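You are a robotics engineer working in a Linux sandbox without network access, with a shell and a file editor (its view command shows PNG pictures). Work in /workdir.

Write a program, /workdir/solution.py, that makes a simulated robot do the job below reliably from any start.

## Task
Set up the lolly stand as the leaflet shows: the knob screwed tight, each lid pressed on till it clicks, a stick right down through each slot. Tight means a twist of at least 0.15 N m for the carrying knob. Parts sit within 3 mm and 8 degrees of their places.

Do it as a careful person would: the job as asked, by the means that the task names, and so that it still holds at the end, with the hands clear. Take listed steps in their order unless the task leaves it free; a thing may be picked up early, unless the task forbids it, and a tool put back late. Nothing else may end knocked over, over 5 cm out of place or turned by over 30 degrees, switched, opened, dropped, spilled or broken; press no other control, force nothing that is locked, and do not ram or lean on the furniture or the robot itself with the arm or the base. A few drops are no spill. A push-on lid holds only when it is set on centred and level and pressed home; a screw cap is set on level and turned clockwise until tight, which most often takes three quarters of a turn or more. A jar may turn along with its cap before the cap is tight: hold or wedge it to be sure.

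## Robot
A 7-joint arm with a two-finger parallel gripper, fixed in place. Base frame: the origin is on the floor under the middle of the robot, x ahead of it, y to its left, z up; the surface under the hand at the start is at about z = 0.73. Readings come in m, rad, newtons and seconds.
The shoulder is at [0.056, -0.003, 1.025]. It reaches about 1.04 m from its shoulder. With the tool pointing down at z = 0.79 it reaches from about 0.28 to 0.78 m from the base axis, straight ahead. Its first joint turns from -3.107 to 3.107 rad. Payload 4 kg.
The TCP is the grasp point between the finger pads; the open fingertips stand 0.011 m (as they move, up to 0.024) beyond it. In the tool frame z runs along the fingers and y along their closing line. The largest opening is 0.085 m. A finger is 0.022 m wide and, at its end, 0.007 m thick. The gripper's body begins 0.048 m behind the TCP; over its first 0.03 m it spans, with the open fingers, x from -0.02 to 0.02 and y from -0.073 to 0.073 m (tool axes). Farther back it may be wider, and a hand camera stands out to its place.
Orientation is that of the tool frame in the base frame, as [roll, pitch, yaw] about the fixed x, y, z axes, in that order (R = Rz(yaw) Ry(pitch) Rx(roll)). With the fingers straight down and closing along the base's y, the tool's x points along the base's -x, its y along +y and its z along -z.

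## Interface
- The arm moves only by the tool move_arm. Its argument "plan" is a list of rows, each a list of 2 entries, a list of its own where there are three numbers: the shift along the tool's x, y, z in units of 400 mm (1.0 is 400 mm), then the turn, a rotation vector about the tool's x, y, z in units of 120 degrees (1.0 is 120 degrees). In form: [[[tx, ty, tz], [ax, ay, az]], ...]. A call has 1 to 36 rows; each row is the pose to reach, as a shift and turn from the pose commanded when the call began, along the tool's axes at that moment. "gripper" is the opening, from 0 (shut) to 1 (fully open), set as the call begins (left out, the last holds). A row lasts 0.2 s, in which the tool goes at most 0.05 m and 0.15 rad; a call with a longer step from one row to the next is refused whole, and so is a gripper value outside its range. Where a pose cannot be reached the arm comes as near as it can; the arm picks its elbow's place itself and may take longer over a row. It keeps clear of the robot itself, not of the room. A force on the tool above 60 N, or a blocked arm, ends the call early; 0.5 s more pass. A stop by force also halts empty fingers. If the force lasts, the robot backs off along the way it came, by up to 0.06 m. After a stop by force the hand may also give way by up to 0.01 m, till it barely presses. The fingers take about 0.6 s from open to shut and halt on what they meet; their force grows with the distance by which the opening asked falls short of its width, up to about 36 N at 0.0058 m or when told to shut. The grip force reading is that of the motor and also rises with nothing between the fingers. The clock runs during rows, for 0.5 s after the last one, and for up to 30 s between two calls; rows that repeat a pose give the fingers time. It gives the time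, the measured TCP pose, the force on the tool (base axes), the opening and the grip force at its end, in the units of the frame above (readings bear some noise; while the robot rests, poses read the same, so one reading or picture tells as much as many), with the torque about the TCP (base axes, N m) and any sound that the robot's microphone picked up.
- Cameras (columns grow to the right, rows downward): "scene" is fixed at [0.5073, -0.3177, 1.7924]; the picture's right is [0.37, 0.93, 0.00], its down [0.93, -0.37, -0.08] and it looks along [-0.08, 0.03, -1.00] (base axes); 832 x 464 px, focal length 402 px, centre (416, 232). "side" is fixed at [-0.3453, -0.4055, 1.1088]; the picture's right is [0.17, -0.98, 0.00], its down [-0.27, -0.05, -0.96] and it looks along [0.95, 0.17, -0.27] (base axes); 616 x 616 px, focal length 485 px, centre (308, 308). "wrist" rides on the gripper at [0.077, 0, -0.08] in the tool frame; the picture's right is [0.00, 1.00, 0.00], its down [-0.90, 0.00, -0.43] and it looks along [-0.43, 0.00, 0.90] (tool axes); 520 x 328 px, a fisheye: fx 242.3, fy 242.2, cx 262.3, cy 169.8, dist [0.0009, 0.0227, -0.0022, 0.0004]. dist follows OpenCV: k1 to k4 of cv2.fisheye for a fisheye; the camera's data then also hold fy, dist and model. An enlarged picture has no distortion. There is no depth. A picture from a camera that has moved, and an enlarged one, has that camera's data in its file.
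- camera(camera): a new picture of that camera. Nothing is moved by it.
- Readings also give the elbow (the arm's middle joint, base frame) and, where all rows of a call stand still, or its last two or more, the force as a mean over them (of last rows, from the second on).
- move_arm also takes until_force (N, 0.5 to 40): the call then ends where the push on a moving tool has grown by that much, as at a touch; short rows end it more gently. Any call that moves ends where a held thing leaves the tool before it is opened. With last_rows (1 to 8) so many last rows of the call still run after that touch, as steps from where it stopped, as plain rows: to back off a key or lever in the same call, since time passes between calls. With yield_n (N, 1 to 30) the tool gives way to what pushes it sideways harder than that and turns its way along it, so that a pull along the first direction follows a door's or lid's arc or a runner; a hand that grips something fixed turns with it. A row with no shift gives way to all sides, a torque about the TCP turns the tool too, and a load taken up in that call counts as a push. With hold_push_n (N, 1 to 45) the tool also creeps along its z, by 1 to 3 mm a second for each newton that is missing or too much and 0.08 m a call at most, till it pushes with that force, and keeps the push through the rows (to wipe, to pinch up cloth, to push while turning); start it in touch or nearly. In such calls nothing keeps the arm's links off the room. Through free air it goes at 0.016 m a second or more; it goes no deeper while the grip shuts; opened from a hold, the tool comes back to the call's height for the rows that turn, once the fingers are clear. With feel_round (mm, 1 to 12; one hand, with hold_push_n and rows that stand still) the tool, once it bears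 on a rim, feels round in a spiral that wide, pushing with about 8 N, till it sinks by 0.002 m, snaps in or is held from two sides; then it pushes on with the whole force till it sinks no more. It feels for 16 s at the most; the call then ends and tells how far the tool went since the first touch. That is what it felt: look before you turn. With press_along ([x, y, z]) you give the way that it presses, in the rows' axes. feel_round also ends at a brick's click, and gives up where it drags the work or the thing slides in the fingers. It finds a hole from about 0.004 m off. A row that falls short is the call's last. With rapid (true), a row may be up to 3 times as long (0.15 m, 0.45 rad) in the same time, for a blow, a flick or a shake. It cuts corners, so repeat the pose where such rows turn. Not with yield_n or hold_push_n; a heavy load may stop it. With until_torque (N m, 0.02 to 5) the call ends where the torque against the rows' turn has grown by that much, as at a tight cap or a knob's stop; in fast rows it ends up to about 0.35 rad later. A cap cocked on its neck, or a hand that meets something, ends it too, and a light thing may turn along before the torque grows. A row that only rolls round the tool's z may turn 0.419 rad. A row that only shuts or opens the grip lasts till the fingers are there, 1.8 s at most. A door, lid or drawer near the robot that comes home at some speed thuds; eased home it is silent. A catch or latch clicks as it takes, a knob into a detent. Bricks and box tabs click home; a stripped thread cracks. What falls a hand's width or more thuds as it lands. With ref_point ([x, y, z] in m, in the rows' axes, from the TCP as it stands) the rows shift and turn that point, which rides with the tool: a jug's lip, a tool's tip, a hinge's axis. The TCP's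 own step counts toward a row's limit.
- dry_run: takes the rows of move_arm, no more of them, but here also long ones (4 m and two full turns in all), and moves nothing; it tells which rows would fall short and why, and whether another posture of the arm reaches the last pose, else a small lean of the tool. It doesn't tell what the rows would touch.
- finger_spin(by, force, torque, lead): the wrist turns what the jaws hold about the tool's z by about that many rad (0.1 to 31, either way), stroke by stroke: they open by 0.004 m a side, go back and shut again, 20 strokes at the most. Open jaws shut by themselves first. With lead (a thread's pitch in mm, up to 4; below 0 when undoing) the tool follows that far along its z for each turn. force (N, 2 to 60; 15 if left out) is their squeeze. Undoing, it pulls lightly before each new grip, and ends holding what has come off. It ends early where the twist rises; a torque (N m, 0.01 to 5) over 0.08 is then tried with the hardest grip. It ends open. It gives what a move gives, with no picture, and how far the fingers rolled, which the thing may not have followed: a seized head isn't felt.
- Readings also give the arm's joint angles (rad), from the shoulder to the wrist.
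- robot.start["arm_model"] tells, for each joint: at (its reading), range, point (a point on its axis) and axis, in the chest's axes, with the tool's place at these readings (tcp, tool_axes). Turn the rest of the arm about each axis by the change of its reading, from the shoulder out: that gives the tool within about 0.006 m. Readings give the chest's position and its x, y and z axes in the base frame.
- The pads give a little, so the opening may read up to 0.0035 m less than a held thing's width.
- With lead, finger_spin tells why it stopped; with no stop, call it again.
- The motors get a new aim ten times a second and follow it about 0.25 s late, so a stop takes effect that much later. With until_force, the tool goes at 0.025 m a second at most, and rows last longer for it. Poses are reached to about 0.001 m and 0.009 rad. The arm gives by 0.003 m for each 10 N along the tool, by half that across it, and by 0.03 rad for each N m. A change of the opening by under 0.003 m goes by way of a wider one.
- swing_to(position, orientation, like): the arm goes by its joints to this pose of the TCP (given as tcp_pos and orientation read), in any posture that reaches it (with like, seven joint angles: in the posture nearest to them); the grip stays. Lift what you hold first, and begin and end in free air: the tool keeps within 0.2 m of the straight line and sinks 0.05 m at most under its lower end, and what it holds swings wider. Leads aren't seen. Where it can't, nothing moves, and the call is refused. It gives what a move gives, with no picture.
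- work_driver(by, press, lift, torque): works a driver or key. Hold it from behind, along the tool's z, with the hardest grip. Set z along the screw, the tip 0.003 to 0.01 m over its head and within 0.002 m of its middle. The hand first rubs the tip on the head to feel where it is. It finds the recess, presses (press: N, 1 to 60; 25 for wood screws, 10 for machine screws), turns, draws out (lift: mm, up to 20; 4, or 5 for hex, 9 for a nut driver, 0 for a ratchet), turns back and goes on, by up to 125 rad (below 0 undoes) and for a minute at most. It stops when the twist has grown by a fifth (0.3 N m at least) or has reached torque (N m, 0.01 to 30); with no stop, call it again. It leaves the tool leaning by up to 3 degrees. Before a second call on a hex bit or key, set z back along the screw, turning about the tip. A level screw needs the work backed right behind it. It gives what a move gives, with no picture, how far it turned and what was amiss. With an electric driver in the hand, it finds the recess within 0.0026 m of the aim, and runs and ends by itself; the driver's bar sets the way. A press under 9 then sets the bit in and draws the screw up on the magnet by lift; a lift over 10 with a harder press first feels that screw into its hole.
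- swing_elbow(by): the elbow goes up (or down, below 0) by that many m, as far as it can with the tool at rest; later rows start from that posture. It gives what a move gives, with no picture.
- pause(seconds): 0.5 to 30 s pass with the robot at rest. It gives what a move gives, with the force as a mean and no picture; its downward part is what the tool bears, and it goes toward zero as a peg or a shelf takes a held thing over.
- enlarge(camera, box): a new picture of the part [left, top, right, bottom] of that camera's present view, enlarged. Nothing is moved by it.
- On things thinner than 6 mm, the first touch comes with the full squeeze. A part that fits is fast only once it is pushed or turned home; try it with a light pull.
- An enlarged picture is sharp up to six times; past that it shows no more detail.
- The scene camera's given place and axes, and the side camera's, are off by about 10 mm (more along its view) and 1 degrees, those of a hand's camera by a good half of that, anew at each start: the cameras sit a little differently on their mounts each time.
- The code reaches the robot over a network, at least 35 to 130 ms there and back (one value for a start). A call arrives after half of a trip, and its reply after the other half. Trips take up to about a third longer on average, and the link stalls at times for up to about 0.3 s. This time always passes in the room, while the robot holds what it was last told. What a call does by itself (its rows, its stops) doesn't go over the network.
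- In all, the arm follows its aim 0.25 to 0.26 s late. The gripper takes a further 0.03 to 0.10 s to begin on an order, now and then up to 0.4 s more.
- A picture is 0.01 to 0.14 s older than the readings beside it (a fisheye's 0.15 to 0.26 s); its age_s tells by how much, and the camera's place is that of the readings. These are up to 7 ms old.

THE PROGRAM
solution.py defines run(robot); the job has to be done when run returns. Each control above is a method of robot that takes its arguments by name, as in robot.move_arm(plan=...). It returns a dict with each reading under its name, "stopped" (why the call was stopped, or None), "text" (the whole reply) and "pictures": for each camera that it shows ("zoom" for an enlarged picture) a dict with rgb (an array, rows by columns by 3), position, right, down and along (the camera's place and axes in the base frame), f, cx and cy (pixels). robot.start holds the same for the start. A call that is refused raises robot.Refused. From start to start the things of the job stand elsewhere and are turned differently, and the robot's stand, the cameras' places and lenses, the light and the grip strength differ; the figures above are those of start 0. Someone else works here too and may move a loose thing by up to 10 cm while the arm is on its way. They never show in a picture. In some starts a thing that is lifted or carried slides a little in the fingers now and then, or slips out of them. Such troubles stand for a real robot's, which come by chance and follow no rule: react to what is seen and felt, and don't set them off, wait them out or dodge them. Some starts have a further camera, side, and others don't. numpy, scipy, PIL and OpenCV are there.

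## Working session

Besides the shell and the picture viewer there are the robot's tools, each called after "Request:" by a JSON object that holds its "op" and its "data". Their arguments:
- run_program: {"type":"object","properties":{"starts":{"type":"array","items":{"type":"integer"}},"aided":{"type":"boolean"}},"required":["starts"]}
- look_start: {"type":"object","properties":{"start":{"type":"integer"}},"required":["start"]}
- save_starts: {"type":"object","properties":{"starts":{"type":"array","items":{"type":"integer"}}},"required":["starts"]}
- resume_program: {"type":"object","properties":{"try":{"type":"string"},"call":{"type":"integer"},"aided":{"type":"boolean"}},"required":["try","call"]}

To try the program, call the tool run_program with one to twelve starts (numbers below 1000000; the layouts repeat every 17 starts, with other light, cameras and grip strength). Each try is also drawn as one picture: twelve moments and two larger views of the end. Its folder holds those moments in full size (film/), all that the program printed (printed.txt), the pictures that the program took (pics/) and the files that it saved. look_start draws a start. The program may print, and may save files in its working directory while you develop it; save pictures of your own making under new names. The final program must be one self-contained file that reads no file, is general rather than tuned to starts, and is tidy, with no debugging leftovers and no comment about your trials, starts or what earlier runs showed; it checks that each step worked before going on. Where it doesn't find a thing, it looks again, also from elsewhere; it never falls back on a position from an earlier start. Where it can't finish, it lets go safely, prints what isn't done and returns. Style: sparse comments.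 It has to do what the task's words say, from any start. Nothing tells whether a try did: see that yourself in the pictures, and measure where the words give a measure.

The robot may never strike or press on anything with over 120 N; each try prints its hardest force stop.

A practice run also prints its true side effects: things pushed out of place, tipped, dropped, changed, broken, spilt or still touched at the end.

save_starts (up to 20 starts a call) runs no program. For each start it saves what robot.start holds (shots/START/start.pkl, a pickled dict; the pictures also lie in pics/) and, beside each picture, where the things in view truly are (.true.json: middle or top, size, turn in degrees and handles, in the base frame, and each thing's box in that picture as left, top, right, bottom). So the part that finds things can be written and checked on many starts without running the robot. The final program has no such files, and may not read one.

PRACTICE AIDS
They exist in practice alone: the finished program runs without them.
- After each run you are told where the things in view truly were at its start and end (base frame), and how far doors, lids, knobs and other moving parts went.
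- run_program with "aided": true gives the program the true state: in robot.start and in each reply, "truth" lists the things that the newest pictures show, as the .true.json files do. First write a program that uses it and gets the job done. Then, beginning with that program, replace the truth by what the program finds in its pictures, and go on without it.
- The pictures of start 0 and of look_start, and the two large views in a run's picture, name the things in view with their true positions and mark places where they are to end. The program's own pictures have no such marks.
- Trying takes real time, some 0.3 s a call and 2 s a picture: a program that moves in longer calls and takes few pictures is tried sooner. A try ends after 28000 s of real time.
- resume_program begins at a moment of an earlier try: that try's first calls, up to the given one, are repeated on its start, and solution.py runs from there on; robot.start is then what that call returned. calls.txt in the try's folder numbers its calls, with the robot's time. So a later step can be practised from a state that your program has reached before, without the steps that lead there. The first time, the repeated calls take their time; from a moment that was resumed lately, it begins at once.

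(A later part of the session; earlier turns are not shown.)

```bash
cd /workdir && ls && cat dev/ev.sh dev/show.sh && bash dev/ev.sh 025 | head -80
```

```text
dev
dump.py
dump2.py
mont.py
pics
runs
shots
solution.py
src
start0
#!/bin/bash
for d in runs/$1*; do echo "${d#runs/}: $(grep -hE 'SETBACK|SLID|DROPPED|followed|borne|Traceback|askew after| press ' $d/debug.txt | sed -E 's/ +/ /g; s/^ //; s/stopped in row [0-9]+: the held thing left.*/slip/; s/ \[.*//' | cut -d' ' -f1,3- | cut -c1-60 | tr '\n' ';' | cut -c1-420)"; done
#!/bin/bash
# show.sh run from to [t]  : debug lines between call numbers; t keeps traces
awk -v a=$2 -v b=$3 '$1>=a && $1<=b' runs/$1/debug.txt | sed -E "s/\{'mean force[^]]*\](, )?\}?//; s/stopped in row ([0-9]+): (.{0,50}).*/STOP\1 \2/; s/ +/ /g" | ( [ "$4" = t ] && cat || grep -v ' \. ' ) | cut -c1-230
025_start73: 72 borne 0.24;162 SETBACK the mould is not where it was;215 SETBACK slip;216 DROPPED;315 press 8;326 SETBACK slip;327 DROPPED;336 SETBACK slip;337 DROPPED;345 SETBACK the stick is not where it was;361 SETBACK the stick is not where it was;376 SETBACK slip;377 DROPPED;
025_start74: 75 borne 0.24;
025_start75: 73 borne 0.24;
025_start76: 71 borne 0.28;236 askew after 2.888;284 SLID;287 SETBACK the lid cannot be set in as it is held;
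025_start77: 31 SLID;74 borne 0.24;281 SETBACK slip;282 DROPPED;318 SETBACK slip;319 DROPPED;
025_start78: 25 SETBACK the holder is not where it was;85 borne 0.25;
025_start79: 50 SLID;52 SLID;77 borne 0.28;133 SETBACK the mould is not where it was;285 press 8;286 press 16;363 SETBACK slip;364 DROPPED;
025_start80: 74 borne 0.24;
025_start81: 32 SLID;71 borne 0.24;107 SETBACK the mould is not where it was;124 SLID;
025_start82: 71 borne 0.22;200 SETBACK the lid is not where it was;278 press 8;
025_start83: 75 borne 0.25;
025_start85: 74 borne 0.25;237 SETBACK the lid is not where it was;
```

```bash
cd /workdir && wc -l src/*.py && cat src/f_job.py
```

```text
  306 src/a_geometry.py
  246 src/b_vision.py
  219 src/c_scene.py
  156 src/d_arm.py
  187 src/e_plan.py
  557 src/f_job.py
   54 src/z_debug.py
 1725 total


# ---------------------------------------------------------------- the job

STEPS = {'holder': 1, 'knob': 1, 'mould': 6, 'lid': 6, 'stick': 6}
# Heights of seated parts over the table, and of the knob where it first meets its thread.
SEATED = {'holder': .0565, 'knob': .0785, 'mould': .0085, 'lid': .073, 'stick': .012}
THREAD_START = .0868
# How far over its seat a part may seem to stop and still be in it.
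LEEWAY = {'holder': .01, 'knob': .0035, 'mould': .025, 'lid': .0115, 'stick': .015}
# The span within which a lid may roll between the fingers.
LID_PLAY = 1.2
IN_FINGERS = np.array([.004, .002, .004, .003, .03, .003])
NEARLY_SEATED = np.array([.01, .01, .003, 1e-5, 1e-5, .1])


def vacant(seats, parts):
    return [seat for seat in seats if all(norm(seat.pose[:2, 3] - part.origin[:2]) > .015 for part in parts)]


class Job:
    def __init__(self, robot):
        self.robot, self.arm, self.scene = robot, Arm(robot), Scene()
        self.planner = Planner(self.arm, self.scene)
        self.stand, self.places = [], []
        self.hold = self.lost = self.rack = self.centre = None

    def loose(self, kind):
        return [thing for thing in self.scene.things if thing.kind == kind and thing not in self.stand]

    def fitted(self, kind):
        return [thing for thing in self.stand if thing.kind == kind]

    def to_do(self, kind):
        return STEPS[kind] - len(self.fitted(kind))

    def racked(self):
        return [self.rack, *(stick for stick in self.loose('stick') if not stick.fallen)]

    def slots(self):
        return [Thing('stick', self.rack.pose @ upright(slot + .008 * UP)) for slot in SLOTS]

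    def outward(self, place):
        return bearing(place - self.arm.shoulder)

    # ------------------------------------------------------------ moving and looking

    def carry_along(self):
        """Keeps a held part's pose up to date, and notices if it has slipped out."""
        if hold := self.hold:
            hold.part.pose = self.arm.pose @ hold.in_hand
            if self.arm.width < max(hold.handling.width - .008, .001):
                self.hold, hold.part.pose = None, hold.rest
                log('DROPPED', hold.part.origin, [(t['centre'], t['tilt']) for t in self.robot.camera(camera='scene').get('truth', []) if hold.part.kind in t['name'] and (t['tilt'] > 5 or norm(t['centre'][:2] - hold.part.origin[:2]) < .025)])  #D
                # A stick may have dropped back into its slot, so it is tried for there first.
                if hold.part.kind != 'stick':
                    self.lose(hold.part)
                raise Setback('the stick has slipped out')

    def rise(self, height):
        self.arm.move(raised(self.arm.pose, max(self.scene.table + height - self.arm.pose[2, 3], 0)))

    def regain_posture(self):
        with suppress(Setback):
            self.rise(.3)
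        if self.arm.pose[2, 3] > self.scene.table + .22:
            self.arm.swing(self.planner.inland(frame(attitude(self.outward(self.centre), 0), self.centre + .31 * UP)))

    def travel(self, goal, opening=None):
        arm = self.arm
        if arm.astray() and apart(arm.pose, goal, .04, .5):
            self.regain_posture()
        self.carry_along()
        way = self.planner.way(goal, max(arm.width, opening or 0), self.hold and self.hold.part)
        if self.hold and apart(arm.pose, way[0], .01, 1):
            test_drop(self, way)  #D
            arm.move(way[0])
            self.carry_along()
        arm.move(*way, **({} if opening is None else {'gripper': opening / .085}))
        arm.raise_elbow()
        self.carry_along()

    def look(self, *balls):
        view = self.arm.look(self.scene.error, *balls)
        self.carry_along()
        snap(self, view)  #D
        return view

    def stand_off(self, place, height, heading=None, tilt=None):
        """Brings the camera to a height over a place."""
        reach = norm((place - self.arm.shoulder)[:2])
        place = place + level(self.outward(place)) * max(.34 - reach, 0)
        axes = attitude(self.outward(place) if heading is None else heading,
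                        np.clip(reach - .05, .25, .7) if tilt is None else tilt)
        with suppress(Setback):
            self.travel(self.planner.inland(frame(axes, [*place[:2], self.scene.table + height] - axes @ MOUNT[:3, 3])))

    def views_round(self, centre, spread, height, side=1):
        """One view after another, from places round a centre."""
        facing = upright(centre, self.outward(centre))
        for ahead, aside in ((-1, 1), (-1, -1), (.7, 1), (0, -1), (-1.3, 0), (0, 1.6), (1, 0), (0, 0)):
            self.stand_off(apply(facing, spread * np.array([ahead, aside * side, 0])), height)
            if self.arm.width < .08 and self.arm.pose[2, 3] > self.scene.table + .16:
                self.arm.grip(.085)
            yield self.look()

    # ------------------------------------------------------------ finding things

    def rough_middles(self):
        picture = self.robot.start['pictures']['scene']
        for swing in (.5, -1., 0.):
            middles = self.scene.rough_middles(picture)
            if all(middle is not None for middle in middles):
                return middles
            self.arm.move(spun(-swing * np.sign(self.arm.pose[1, 3]) / 2) @ self.arm.pose)
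            picture = self.robot.camera(camera='scene')['pictures']['scene']
        raise Unfinished('the parts are nowhere to be seen')

    def calibrate(self, first):
        """Views the holder from all sides to learn how the camera sits and how high the table is."""
        scene, outward = self.scene, self.outward(self.centre)
        holder, views = scene.sight_holder(first, self.centre), self.views_round(self.centre, .1, .4)
        while not holder and (view := next(views, None)):
            holder = scene.sight_holder(view, self.centre)
        if not holder:
            raise Unfinished('the ring holder is nowhere to be seen')
        wide, close = [first], []
        for share in (.3, .4):
            place = self.centre + share * (holder.origin - self.centre) - .03 * level(outward)
            toward = wrap(bearing(holder.origin - place) - outward)
            for height, back, tilt in ((.35, 0, .7), (.33, 1.57, .3), (.31, min(3.1, abs(toward) + 2.4), -.1)):
                self.stand_off(place, height, outward + toward - back * np.sign(toward), tilt)
                wide.append(self.look())
                close.append(self.look(holder.ball()))
            if found := scene.calibrate_roughly(wide, self.centre):
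                scene.things.append(found)
                scene.calibrate(wide + close, [found])
                return wide
        raise Unfinished('the ring holder cannot be made out')

    def survey(self):
        arm, scene = self.arm, self.scene
        green, pink = self.rough_middles()
        self.centre = centre = (green + pink) / 2
        outward = self.outward(centre)
        if arm.astray():
            arm.swing(arm.pose)
        with suppress(Setback):
            arm.move(frame(arm.pose[:3, :3], centre - .1 * level(outward) + .31 * UP))
        self.stand_off(centre, .42, outward, .5)
        views = self.calibrate(self.look())
        scene.find_bounds(views, centre, outward)
        for count, view in enumerate(self.views_round(centre, .16, .36, np.sign(wrap(self.outward(green) - outward)))):
            views.append(view)
            if count < 2:
                continue
            for kind in CUTS:
                if missing := STEPS[kind] - len(self.loose(kind)):
                    scene.things += scene.find_standing(kind, views, centre)[:missing]
            for kind in ('base', 'rack'):
                if not self.loose(kind):
                    scene.things += scene.find_fixture(kind, views, centre)
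            missing = [kind for kind in ('base', 'rack', *CUTS) if len(self.loose(kind)) < STEPS.get(kind, 1)]
            log('missing', missing)  #D
            if not missing:
                break
        if not self.loose('base') or not self.loose('rack'):
            raise Unfinished(f'not found: {", ".join(missing)}')
        self.stand, (self.rack,) = self.loose('base'), self.loose('rack')
        self.places = np.array([thing.origin for thing in scene.things])
        scene.find_clutter(views, centre, self.rack)
        scene.things += self.slots()
        compare(self, *scene.things)  #D

    def lose(self, part):
        self.scene.things.remove(part)
        self.lost = part
        raise Setback(f'the {part.kind} is not where it was')

    def search(self, kind):
        """Looks for missing parts, first round the one last lost and then all over the table."""
        scene, views = self.scene, []
        areas = [(self.lost.origin, .06, .28, .3, 5)] if self.lost else []
        self.lost = None
        for centre, spread, height, half, count in [*areas, (self.centre, .16, .36, .6, 8)]:
            for view in islice(self.views_round(centre, spread, height), count):
                views = views[-3:] + [view]
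                if len(views) < 3:
                    continue
                found = scene.find_standing(kind, views, centre, half) if kind in CUTS else []
                if kind in LYING and not found:
                    found = scene.find_fallen(kind, views, centre, half)
                if kind == 'holder' and (holder := scene.find_holder(view, centre)):
                    found = [holder] if fit(views, [holder], scene.things) > .4 else []
                scene.things += found[:self.to_do(kind) - len(self.loose(kind))]
                if len(self.loose(kind)) == self.to_do(kind):
                    return
        if not self.loose(kind):
            raise Unfinished(f'a {kind} is nowhere to be seen')

    def follow(self, group, side=1):
        """Finds the stand or the rack again, with all that is on it, when it is not where it was."""
        lead = group[0]
        views = list(islice(self.views_round(lead.origin, .08, .34, side), 4))
        score, pose = self.scene.sight(lead.kind, views, lead.origin, .25)
        log('followed', lead.kind, score, change(lead.pose, pose))  #D
        if score > .2:
            by = wrap(bearing(pose[:3, 0]) - lead.yaw, np.pi) if lead is self.rack else 0.
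            move = upright(pose[:3, 3], by) @ inv(upright(lead.origin))
            for thing in group:
                thing.pose = move @ thing.pose

    def locate(self, part, span=np.pi):
        """Looks closely at a loose part, and gives it up if it is no longer about where it was."""
        group = self.racked() if part in self.racked() else [part]
        view = self.look(group[0].ball())
        before = part.pose  #D
        share = fit([view], group, self.scene.things, .008)
        if part.kind == 'lid' and not part.fallen:
            fit_yaw(view, part, slot_edges, span)
        log('located', part.kind, 'share %.2f' % share, change(before, part.pose))  #D
        compare(self, part)  #D
        if self.rack not in group and share < (.3 if part.fallen else .45):
            self.lose(part)
        if share < .14:
            self.follow(group)
            raise Setback('the rack is not where it was')

    def view_stand(self):
        """Measures the stand from straight above, with the turn of the post or of the holder on it."""
        base, scene = self.stand[0], self.scene
        for side in (1, -1, 1, -1):
            self.stand_off(base.origin, .27, tilt=.5)
            if fit_turned(self.look((base.origin + .04 * UP, .1)), self.stand, scene.things):
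                break
            self.follow(self.stand, side)
        else:
            raise Unfinished('the stand cannot be made out')
        if not self.fitted('holder'):
            view = self.look((base.origin + .075 * UP, .015))
            fit([view], [base], [], .003)
            fit_yaw(view, base, post_edges, np.pi / 3)
        compare(self, *self.stand[:2])  #D

    # ------------------------------------------------------------ handling a part

    def pick(self, part, grip, places):
        arm, handling = self.arm, handling_of(part)
        for _ in range(4):
            planned = part.pose @ grip
            self.travel(raised(planned, .03), handling.opening)
            self.locate(part)
            if not apart(planned, part.pose @ grip, .006, .1):
                break
            if (grip := self.planner.grip(part, places)) is None:
                raise Setback(f'the {part.kind} cannot be taken as it lies')
        else:
            raise Setback(f'the {part.kind} does not keep still')
        goal = part.pose @ grip
        if apart(planned, goal, .003, .05):
            arm.move(raised(goal, .03))
        if arm.feel(goal, 5, .008) and arm.pose[2, 3] - goal[2, 3] > .004:
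            arm.failed.append(goal)
            raise Setback(f'the fingers met something on their way to the {part.kind}')
        arm.run([arm.pose])
        self.locate(part, LID_PLAY)
        if apart(arm.pose, part.pose @ grip, .005, .15):
            raise Setback(f'the {part.kind} is not between the fingers')
        arm.grip(0)
        log('gripped', arm.width)  #D
        if not max(handling.width - .0045, .001) < arm.width < handling.width + .003:
            empty = arm.width < .001
            arm.grip(handling.opening)
            if empty:
                self.lose(part)
            raise Setback(f'the fingers have not closed well on the {part.kind}')
        self.hold = Hold(part, arm.pose)

    def check_grip(self, view):
        """Measures how far the held part has slid or turned in the fingers."""
        hold, kind = self.hold, self.hold.part.kind
        gripped = part = Thing(kind, view.tool @ hold.gripped)
        if kind != 'stick':
            spins = (0, .07, -.07, .14, -.14, .21, -.21) if kind == 'holder' else (0,)
            slack = IN_FINGERS + [0, 0, 0, 0, 0, max(spins) / 4]
            trials = [Thing(kind, raised(gripped.pose, -slide) @ spun(spin))
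                      for spin, slide in product(spins, (0, .004, .008, .012))]
            shares = [fit([view], [trial], [], .003, slack, view.tool) for trial in trials]
            best = trials[np.argmax(shares)]
            log('in hand', kind, np.round(shares, 2), change(gripped.pose, best.pose))  #D
            if max(shares) > .6 and apart(gripped.pose, best.pose, .0025, .03):
                part = best
                log('SLID')  #D
        if hold.handling is HANDLING['lid']:
            fit_yaw(view, part, slot_edges, LID_PLAY)
        hold.in_hand = inv(view.tool) @ part.pose
        self.carry_along()
        compare(self, part)  #D

    def check_stand(self, view, host):
        before = host.pose  #D
        share = fit([view], self.stand, self.scene.things)
        log('stand', 'share %.2f' % share, change(before, host.pose))  #D
        if share < .25:
            self.put_down()
            self.view_stand()
            raise Setback('the stand is not where it was')
        if host.kind in ('mould', 'lid'):
            before = host.pose
            share = fit([view], [host], self.scene.things, .002, STANDING / 10)
            log('host', host.kind, 'share %.2f' % share, change(before, host.pose))  #D
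            if share < .5:
                host.pose = before
        compare(self, host)  #D

    def place(self, seats):
        """Sets the held part into one of the seats and lets go."""
        arm, hold, part = self.arm, self.hold, self.hold.part
        entry = hold.handling.entry
        for _ in range(3):
            seat, by = self.planner.seat(hold, seats)
            if seat is None:
                self.put_down()
                raise Setback(f'the {part.kind} cannot be set in as it is held')
            planned = hold.tool(seat.pose @ by)
            self.travel(raised(planned, entry + .033))
            view = self.look(part.ball(), (seat.pose[:3, 3] + entry * UP, .06 if part.kind == 'knob' else .035))
            self.check_grip(view)
            self.check_stand(view, seat.host)
            goal = hold.tool(seat.pose @ by)
            if not apart(planned, goal, .005, .08):
                break
        else:
            raise Setback(f'the {part.kind} does not keep still in the fingers')
        arm.clicked = False
        if not arm.feel(raised(goal, entry + .006), 4):
            arm.settle(raised(goal, entry + .006))
        if part.kind == 'lid':
            self.press_home(goal)
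        else:
            self.lower(goal)
        self.hold, part.pose = None, seat.pose @ by
        self.stand.append(part)
        if part.kind == 'knob':
            self.screw_tight()
            part.pose = raised(part.pose, SEATED['knob'] - THREAD_START)
        else:
            arm.grip(hold.handling.opening)

    def lower(self, goal):
        """Lowers the held part till it bears on its seat, stirring it if it is held up on the way."""
        arm, hold = self.arm, self.hold
        for attempt in range(3):
            if attempt:
                self.stir(raised(goal, arm.pose[2, 3] - goal[2, 3] - .002) @ hold.in_hand, .001 * (attempt + .5))
            touched = arm.feel(raised(goal, -.008), 4)
            log('touch', touched, (arm.pose[:3, 3] - goal[:3, 3]) * 1e3)  #D
            if not touched:
                raise Setback(f'the {hold.part.kind} has met no seat')
            if arm.pose[2, 3] - goal[2, 3] < LEEWAY[hold.part.kind] or arm.clicked:
                return
        raise Setback(f'the {hold.part.kind} has not gone down into its seat')

    def stir(self, middle, radius):
        """Moves the held part in a small spiral and turns it to and fro, so that it finds its way in."""
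        spiral = [upright(radius * np.sin(phase / 4) * level(phase), .07 * np.sin(phase / 2))
                  for phase in np.linspace(0, 4 * np.pi, 17)]
        self.arm.run([self.hold.tool(middle @ offset) for offset in spiral])

    def press_home(self, goal):
        """Lowers a lid and presses it ever harder. Once it has clicked it is on, whatever else has happened."""
        arm = self.arm
        with suppress(Setback):
            self.lower(goal)
            for force in (8, 16, 28):
                if not arm.clicked:
                    arm.press(raised(arm.pose, -max(arm.pose[2, 3] - goal[2, 3], 0) - .001 * force - .003), force)
                    log('press', force, (arm.pose[:3, 3] - goal[:3, 3]) * 1e3)  #D
        if not arm.clicked:
            raise Setback('the lid has not clicked')

    def screw_tight(self):
        arm = self.arm
        for _ in range(12):
            arm.reply = self.robot.finger_spin(by=20, force=15, torque=.06, lead=1.25)
            arm.pose = arm.measured()
            trace(arm, 'spin', {})  #D
            with suppress(Setback):
                if arm.reply['stopped'] and abs(arm.reply['fingers rolled']) < 3 and self.tighten():
                    return
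        raise Unfinished('the knob does not get tight')

    def tighten(self):
        """Twists the knob while pressing on it, so that the stand cannot turn. Returns whether it is tight."""
        arm, place = self.arm, self.arm.pose[:3, 3]
        arm.move(frame(attitude(self.outward(place) + .5, 0), place), gripper=HANDLING['knob'].opening / .085)
        arm.grip(0)
        borne = 0
        for torque in (.15, .2, .24, .24, .28, .28):
            arm.run([arm.pose] * 3, np.inf, hold_push_n=8)
            twisted = arm.reply['moment'][2]
            if arm.run([arm.pose @ spun(.015 * k) for k in range(1, 13)], np.inf, hold_push_n=8, until_torque=torque):
                borne = max(borne, torque + min(twisted, 0))
            elif torque > .24:
                break
        log('borne', borne)  #D
        arm.grip(HANDLING['knob'].opening)
        arm.pose = arm.measured()
        return borne > .19

    def confirm(self, part):
        """Backs off a part that has been let go and looks at how it sits."""
        arm, expected = self.arm, part.pose
        arm.move(raised(arm.pose, .035))
        if part.kind == 'stick':
            return
        view = self.look(part.ball())
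        if part.kind == 'holder':
            fit_turned(view, [part], self.scene.things)
        share = fit([view], [part], self.scene.things, .003, NEARLY_SEATED)
        log('seated', part.kind, 'share %.2f' % share, change(expected, part.pose))  #D
        if part.kind in ('holder', 'mould') and (share < .4 or apart(expected, part.pose, .005, .2)):
            self.stand.remove(part)
            raise Setback(f'the {part.kind} does not sit right')
        part.pose = raised(part.pose, expected[2, 3] - part.origin[2]) if share > .4 else expected
        if part.kind == 'lid':
            self.straighten(view, part, bearing(expected[:3, 0]))
        compare(self, part)  #D

    def straighten(self, view, lid, yaw):
        """Turns a lid, and its mould with it, if its slot is askew."""
        arm = self.arm
        fit_yaw(view, lid, slot_edges, LID_PLAY)
        log('askew', np.degrees(wrap(yaw - lid.yaw, np.pi)))  #D
        if abs(askew := wrap(yaw - lid.yaw, np.pi)) > .085:
            arm.feel(raised(arm.pose, -.033), 5, .008)
            arm.grip(0)
            arm.move(upright(lid.origin, askew) @ inv(upright(lid.origin)) @ arm.pose)
            arm.grip(HANDLING['lid'].opening)
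            arm.move(raised(arm.pose, .035))
            fit_yaw(self.look(lid.ball()), lid, slot_edges, LID_PLAY)
            log('askew after', np.degrees(wrap(yaw - lid.yaw, np.pi)))  #D

    def put_down(self):
        """Stands the held part on its resting place."""
        arm, hold = self.arm, self.hold
        self.travel(raised(hold.tool(hold.rest), .05))
        self.check_grip(self.look(hold.part.ball()))
        arm.feel(raised(hold.tool(hold.rest), -.008), 3)
        arm.grip(hold.handling.opening)
        self.hold, hold.part.pose = None, hold.rest
        arm.move(raised(arm.pose, .04))

    def free_spots(self, part):
        """Clear places in easy reach, between those where the parts first stood."""
        places = ((self.places[:, None] + self.places) / 2)[np.triu_indices(len(self.places))]
        places = places[abs(norm((places - self.arm.shoulder)[:, :2]) - .47) < .15]
        columns, spots = self.scene.columns(part), []
        room = (cdist(places[:, :2], columns[:, :2]) - columns[:, 3]).min(1)
        for place in places[np.argsort(-room)][:np.sum(room >= min(room.max(), .05))]:
            if all(norm(place - spot) > .05 for spot in spots):
                spots.append(place)
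        return spots[:6]

    def destinations(self, part, seats):
        """Where a part may be taken, best first: to a seat, to stand on a free spot, or to lie there more handily."""
        if not part.fallen:
            yield seats
        spots = self.free_spots(part)
        yield (goals := [Thing(part.kind, upright(spot)) for spot in spots] if part.kind in CUTS else seats)
        if part.fallen:
            lying = [Thing(part.kind, upright(spot, self.outward(spot) + yaw) @ LYING[part.kind])
                     for spot in spots[:4] for yaw in (1.6, 2.4, np.pi, -2.4, -1.6)]
            onward = self.planner.setting(Thing(part.kind, LYING[part.kind]), goals)
            yield [thing for thing in lying if np.min(self.planner.taking(thing) + onward) < 15]

    def take(self, kind, seats):
        """Picks up the first loose part that can be brought nearer to a seat."""
        for part in self.planner.in_order(self.loose(kind)):
            for places in self.destinations(part, seats):
                if (grip := self.planner.grip(part, places)) is not None:
                    self.pick(part, grip, places)
                    if places is not seats:
                        self.hold.park(*self.planner.seat(self.hold, places))
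                    return
        raise Unfinished(f'there is no room to take a {kind} to its place')

    # ------------------------------------------------------------ the leaflet's steps

    def seats(self, kind):
        base = self.stand[0]
        if kind == 'holder':
            return [Seat(base, upright(SEATED[kind] * UP))]
        if kind == 'knob':
            return [Seat(base, upright(THREAD_START * UP))]
        holder = self.fitted('holder')[0]
        if kind == 'mould':
            return [Seat(holder, upright(ring + (SEATED[kind] - SEATED['holder']) * UP)) for ring in RINGS]
        # The leaflet shows all slots parallel, along a pair of spokes.
        outward = self.outward(base.origin)
        slots = outward + wrap(holder.yaw - outward, np.pi / 3)
        return [Seat(host, upright((SEATED[kind] - SEATED[host.kind]) * UP, (slots - host.yaw) * (kind == 'lid')))
                for host in self.fitted('mould' if kind == 'lid' else 'lid')]

    def advance(self, kind, seats):
        """Does the next thing toward filling the seats."""
        if not self.hold:
            if self.lost or not self.loose(kind):
                self.search(kind)
            self.take(kind, seats)
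        if self.hold.parking:
            self.put_down()
        else:
            self.place(seats)
            self.confirm(self.stand[-1])

    def assemble(self, kind):
        if kind in ('holder', 'knob', 'mould'):
            self.view_stand()
        seats, trouble = self.seats(kind), f'the {kind} cannot be brought to its place'
        for _ in range(STEPS[kind] + 16):
            try:
                self.advance(kind, vacant(seats, self.fitted(kind)))
            except Setback as setback:
                log('SETBACK', setback)  #D
                trouble = str(setback)
                with suppress(Setback):
                    self.carry_along()
                with suppress(Setback):
                    self.arm.move(raised(self.arm.pose, .04 + (self.hold.handling.entry if self.hold else 0)))
            if not self.to_do(kind):
                return
        raise Unfinished(trouble)

    def withdraw(self):
        for _ in range(3):
            with suppress(Setback):
                if self.hold:
                    self.put_down()
        self.rise(.25)


def run(robot):
    job = Job(robot)
    try:
        job.survey()
        for kind in STEPS:
            job.assemble(kind)
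    except Exception as reason:
        log(traceback.format_exc())  #D
        print(f'Stopped: {reason}.')
    try:
        job.withdraw()
    except (Setback, robot.Refused) as reason:
        print(f'Could not clear the hand away: {reason}.')
    left = ', '.join(f'{job.to_do(kind)} x {kind}' for kind in STEPS if job.to_do(kind))
    print(f'Not fitted: {left}.' if left else 'The lolly stand is set up.')
```

```bash
cd /workdir && bash dev/show.sh 025_start73 318 480 | cut -c1-200; ls runs/025_start73 runs/025_start73/film; tail -3 runs/025_start73/printed.txt
```

```text
318 773.0 seated lid share 0.95 shift [-0.4 0.8 -0.1] turn [-0. -0. 0.]
318 773.0 askew 0.5924
318 773.0 grip stick [ 0.7159 -0.268 0.7389] tilt 0.12 heading 0.0263 cost 1.0574
320 778.7 located stick share 0.27 shift [-0.6 3.3 -0. ] turn [-0. 0. -0.1]
320 778.7 vs truth stick [0.3 0.3 0.9] yaw 0.4 tilt 0.0 1
324 783.1 located stick share 0.28 shift [-0. 0. 0.] turn [-0. 0. -0.]
324 783.1 vs truth stick [0.2 0.3 0.9] yaw 0.4 tilt 0.0 1
325 785.2 gripped 0.0021
325 785.2 seat costs [0.232 0.2306 0.2293 0.2345 0.3235 0.3239]
326 787.2 SETBACK STOP6 the held thing left the tool; the commanded pose i
327 787.2 DROPPED [ 0.7152 -0.2647 0.7389] [([0.717, -0.267, 0.795], 3)]
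328 788.8 grip stick [ 0.7152 -0.2647 0.7389] tilt 0.12 heading 0.0246 cost 1.0385
330 791.2 located stick share 0.34 shift [-0.4 -1.5 -0. ] turn [-0. 0. -0.2]
330 791.2 vs truth stick [-2.2 0.8 0.9] yaw 0.2 tilt 0.0 3
333 794.4 located stick share 0.28 shift [ 0. 0.2 -0. ] turn [ 0. 0. -0.]
333 794.4 vs truth stick [-2.2 0.9 0.9] yaw 0.2 tilt 0.0 3
334 796.5 gripped 0.0019
334 796.5 seat costs [0.2277 0.2264 0.2252 0.2301 0.3165 0.3268]
336 801.3 SETBACK STOP11 the held thing left the tool; the commanded pose i
337 801.3 DROPPED [ 0.7148 -0.2661 0.7389] [([0.625, -0.067, 0.737], 84)]
338 802.7 grip stick [ 0.7148 -0.2661 0.7389] tilt 0.12 heading 0.0209 cost 1.0405
340 806.3 located stick share 0.36 shift [-1.2 -1.5 -0. ] turn [-0. 0. -0.3]
343 809.5 located stick share 0.31 shift [ 0. 0.2 -0. ] turn [-0. -0. 0.]
344 811.5 gripped 0.0
345 813.2 SETBACK the stick is not where it was
353 824.3 fallen stick 0.6696
353 824.3 stick [ 0.6203 -0.1048 0.7319] [0.57 0.57]
353 824.3 grip stick [ 0.6256 -0.0481 0.7319] tilt -0.82 heading 1.4776 cost 3.4413
356 832.4 located stick share 0.55 shift [ 1.7 -0.2 0. ] turn [ 0. 0. -1.4]
359 835.5 located stick share 0.50 shift [ 0.1 -0. 0. ] turn [ 0. 0. -0.]
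360 837.3 gripped 0.0
361 838.9 SETBACK the stick is not where it was
369 851.6 fallen stick 0.6405
369 851.6 stick [ 0.6266 -0.0669 0.7319] [0.8 0.8]
369 851.6 grip stick [ 0.6343 -0.0104 0.7319] tilt -0.82 heading 1.4351 cost 3.5694
371 857.0 located stick share 1.00 shift [-2.4 -0.1 0. ] turn [-0. 0. 0.9]
371 857.0 vs truth stick [ 0.1 -0.1 -5.1] yaw 0.2 tilt 90.0 84
374 860.0 located stick share 0.89 shift [ 0.2 -0.2 0. ] turn [-0. 0. -0.1]
374 860.0 vs truth stick [ 0.3 -0.3 -5.1] yaw 0.1 tilt 90.0 84
375 861.8 gripped 0.0101
375 861.8 seat costs [1.1947 1.2276 1.2105 1.4645 1.2146 inf]
376 863.9 SETBACK STOP8 the held thing left the tool; the commanded pose i
377 863.9 DROPPED [ 0.6322 -0.0107 0.7319] [([0.625, -0.072, 0.736], 85)]
378 865.4 grip stick [ 0.6322 -0.0107 0.7319] tilt -0.82 heading 1.4495 cost 3.5806
380 868.4 located stick share 0.76 shift [ 1.8 -0.2 0. ] turn [-0. 0. -1.2]
380 868.4 vs truth stick [ 0.9 4.6 -4.1] yaw -0.1 tilt 90.0 85
383 871.4 located stick share 0.97 shift [-0.5 -4.5 0. ] turn [-0. 0. -0.1]
383 871.4 vs truth stick [ 0.4 0.1 -4.1] yaw -0.2 tilt 90.0 85
384 873.4 gripped 0.0099
384 873.4 seat costs [1.3421 1.3755 1.3584 1.5631 1.3625 inf]
387 880.0 stand share 0.56 shift [-0.6 -9.4 -0. ] turn [ 0. -0. 1.5]
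387 880.0 host lid share 0.85 shift [ 0.3 -0.4 0. ] turn [-0. -0. 0.]
387 880.0 seat costs [1.3424 1.3711 1.3543 1.4063 1.3586 inf]
389 883.1 stand share 0.62 shift [ 0.2 -0.1 -0. ] turn [ 0. -0. -0.]
389 883.1 host lid share 0.82 shift [0.1 0.3 0. ] turn [-0. -0. 0.]
392 893.8 touch True [ 0.6216 0.1059 -2.4881]
394 896.8 grip stick [ 0.7131 -0.2354 0.7389] tilt 0.12 heading 0.0159 cost 0.9105
396 901.6 located stick share 0.39 shift [ 0.1 -0.6 -0. ] turn [ 0. 0. -0.1]
396 901.6 vs truth stick [0.2 0. 0.9] yaw -0.2 tilt 0.0 0
399 905.0 located stick share 0.41 shift [ 0.1 -0.1 -0. ] turn [0. 0. 0.]
399 905.0 vs truth stick [ 0.3 -0.1 0.9] yaw -0.1 tilt 0.0 0
400 907.0 gripped 0.002
400 907.0 seat costs [0.215 2.214 0.2181 2.2939 0.2898]
403 911.9 vs truth stick [ 0.2 -0.4 1.1] yaw 0.1 tilt 0.1 0
403 911.9 stand share 0.49 shift [-0.7 -0.1 -0. ] turn [-0. -0. -0.2]
403 911.9 host lid share 0.82 shift [-0.3 0. 0. ] turn [ 0. 0. -0.]
408 921.0 touch True [ 0.0744 -0.3682 79.8273]
410 930.3 touch True [-0.7256 -0.8682 -0.4727]
412 933.1 grip stick [ 0.7148 -0.3321 0.7389] tilt 0.25 heading 0.0151 cost 1.2208
414 936.6 located stick share 0.36 shift [-0. -1.1 -0. ] turn [-0. 0. -0.]
414 936.6 vs truth stick [ 0.7 -0.2 0.9] yaw -0.2 tilt 0.0 0
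417 939.8 located stick share 0.47 shift [-0.1 0. -0. ] turn [-0. 0. -0.1]
417 939.8 vs truth stick [ 0.6 -0.2 0.9] yaw -0.2 tilt 0.0 0
418 941.8 gripped 0.0019
418 941.8 seat costs [2.3552 0.36 2.5381 0.5795]
421 947.5 vs truth stick [0.9 0.2 0.9] yaw 0.4 tilt 0.2 0
421 947.5 stand share 0.46 shift [ 0.5 -0.7 0. ] turn [0. 0. 0.1]
421 947.5 host lid share 0.74 shift [-0.1 -0. 0. ] turn [0. 0. 0.]
426 960.7 touch True [ 1.0415 -0.0387 -0.2629]
428 963.5 grip stick [ 0.7129 -0.2052 0.7389] tilt 0.12 heading 0.0131 cost 0.9693
430 967.3 located stick share 0.50 shift [ 0.1 1. -0. ] turn [ 0. 0. -0.1]
430 967.3 vs truth stick [ 1. -0.2 0.9] yaw -0.3 tilt 0.0 0
433 970.4 located stick share 0.46 shift [ 0. -0.1 -0. ] turn [0. 0. 0.1]
433 970.4 vs truth stick [ 1.1 -0.3 0.9] yaw -0.2 tilt 0.0 0
434 972.3 gripped 0.0019
434 972.3 seat costs [2.2156 2.2897 0.2954]
437 977.2 vs truth stick [ 0.6 -0.2 0.8] yaw -0.1 tilt 0.1 0
437 977.2 stand share 0.50 shift [-0. -0.2 -0. ] turn [ 0. -0. -0.3]
437 977.2 host lid share 0.87 shift [0.1 0.1 0. ] turn [0. 0. 0.]
440 988.0 touch True [ 0.0575 0.1769 -0.4333]
442 990.8 grip stick [ 0.7144 -0.3003 0.7389] tilt 0.5 heading 0.014 cost 1.3435
444 994.3 located stick share 0.50 shift [-0.7 -0.8 -0. ] turn [-0. 0. -0.1]
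444 994.3 vs truth stick [ 0.7 -0. 0.9] yaw -0.3 tilt 0.0 0
447 997.5 located stick share 0.51 shift [ 0.3 0.4 -0. ] turn [-0. -0. 0.1]
447 997.5 vs truth stick [1. 0.3 0.9] yaw -0.2 tilt 0.0 0
448 999.4 gripped 0.0023
448 999.4 seat costs [0.8009 1.9055]
451 1003.5 vs truth stick [ 0.8 -0.5 1.7] yaw 0.4 tilt 0.1 0
451 1003.5 stand share 0.41 shift [ 0.3 0.4 -0. ] turn [0. 0. 0.2]
451 1003.5 host lid share 0.83 shift [0.9 1.1 0. ] turn [-0. -0. -0.]
456 1017.0 touch True [-0.2381 -0.7019 -0.0349]
458 1019.9 grip stick [ 0.7122 -0.1727 0.7389] tilt 0 heading 0.0141 cost 2.392
460 1022.9 located stick share 0.68 shift [ 0.2 -0.1 -0. ] turn [ 0. 0. -0.2]
460 1022.9 vs truth stick [0.5 0.2 0.9] yaw -0.4 tilt 0.0 0
463 1025.9 located stick share 0.52 shift [-0.1 -0.3 -0. ] turn [0. 0. 0.1]
463 1025.9 vs truth stick [ 0.4 -0.1 0.9] yaw -0.3 tilt 0.0 0
464 1027.9 gripped 0.002
464 1027.9 seat costs [2.1338]
467 1031.6 vs truth stick [ 1.2 -0. 1.1] yaw -0.5 tilt 0.1 1
467 1031.6 stand share 0.52 shift [-0.7 -0.9 -0. ] turn [ 0. -0. -0.2]
467 1031.6 host lid share 0.88 shift [0.5 2.1 0. ] turn [0. 0. 0.]
467 1031.6 vs truth lid [0.6 0.1 0.9] yaw 0.3 tilt 0.0 0
472 1045.3 touch True [-0.5332 1.0722 -0.3821]
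475 1049.7 cpu 111.2794
runs/025_start73:
calls.txt
debug.txt
film
film.png
pics
printed.txt
snaps.pkl
solution.py

runs/025_start73/film:
00_0s.png
01_33s.png
02_66s.png
03_90s.png
04_226s.png
05_345s.png
06_407s.png
07_506s.png
08_619s.png
09_766s.png
10_864s.png
11_1050s.png
The lolly stand is set up.
```

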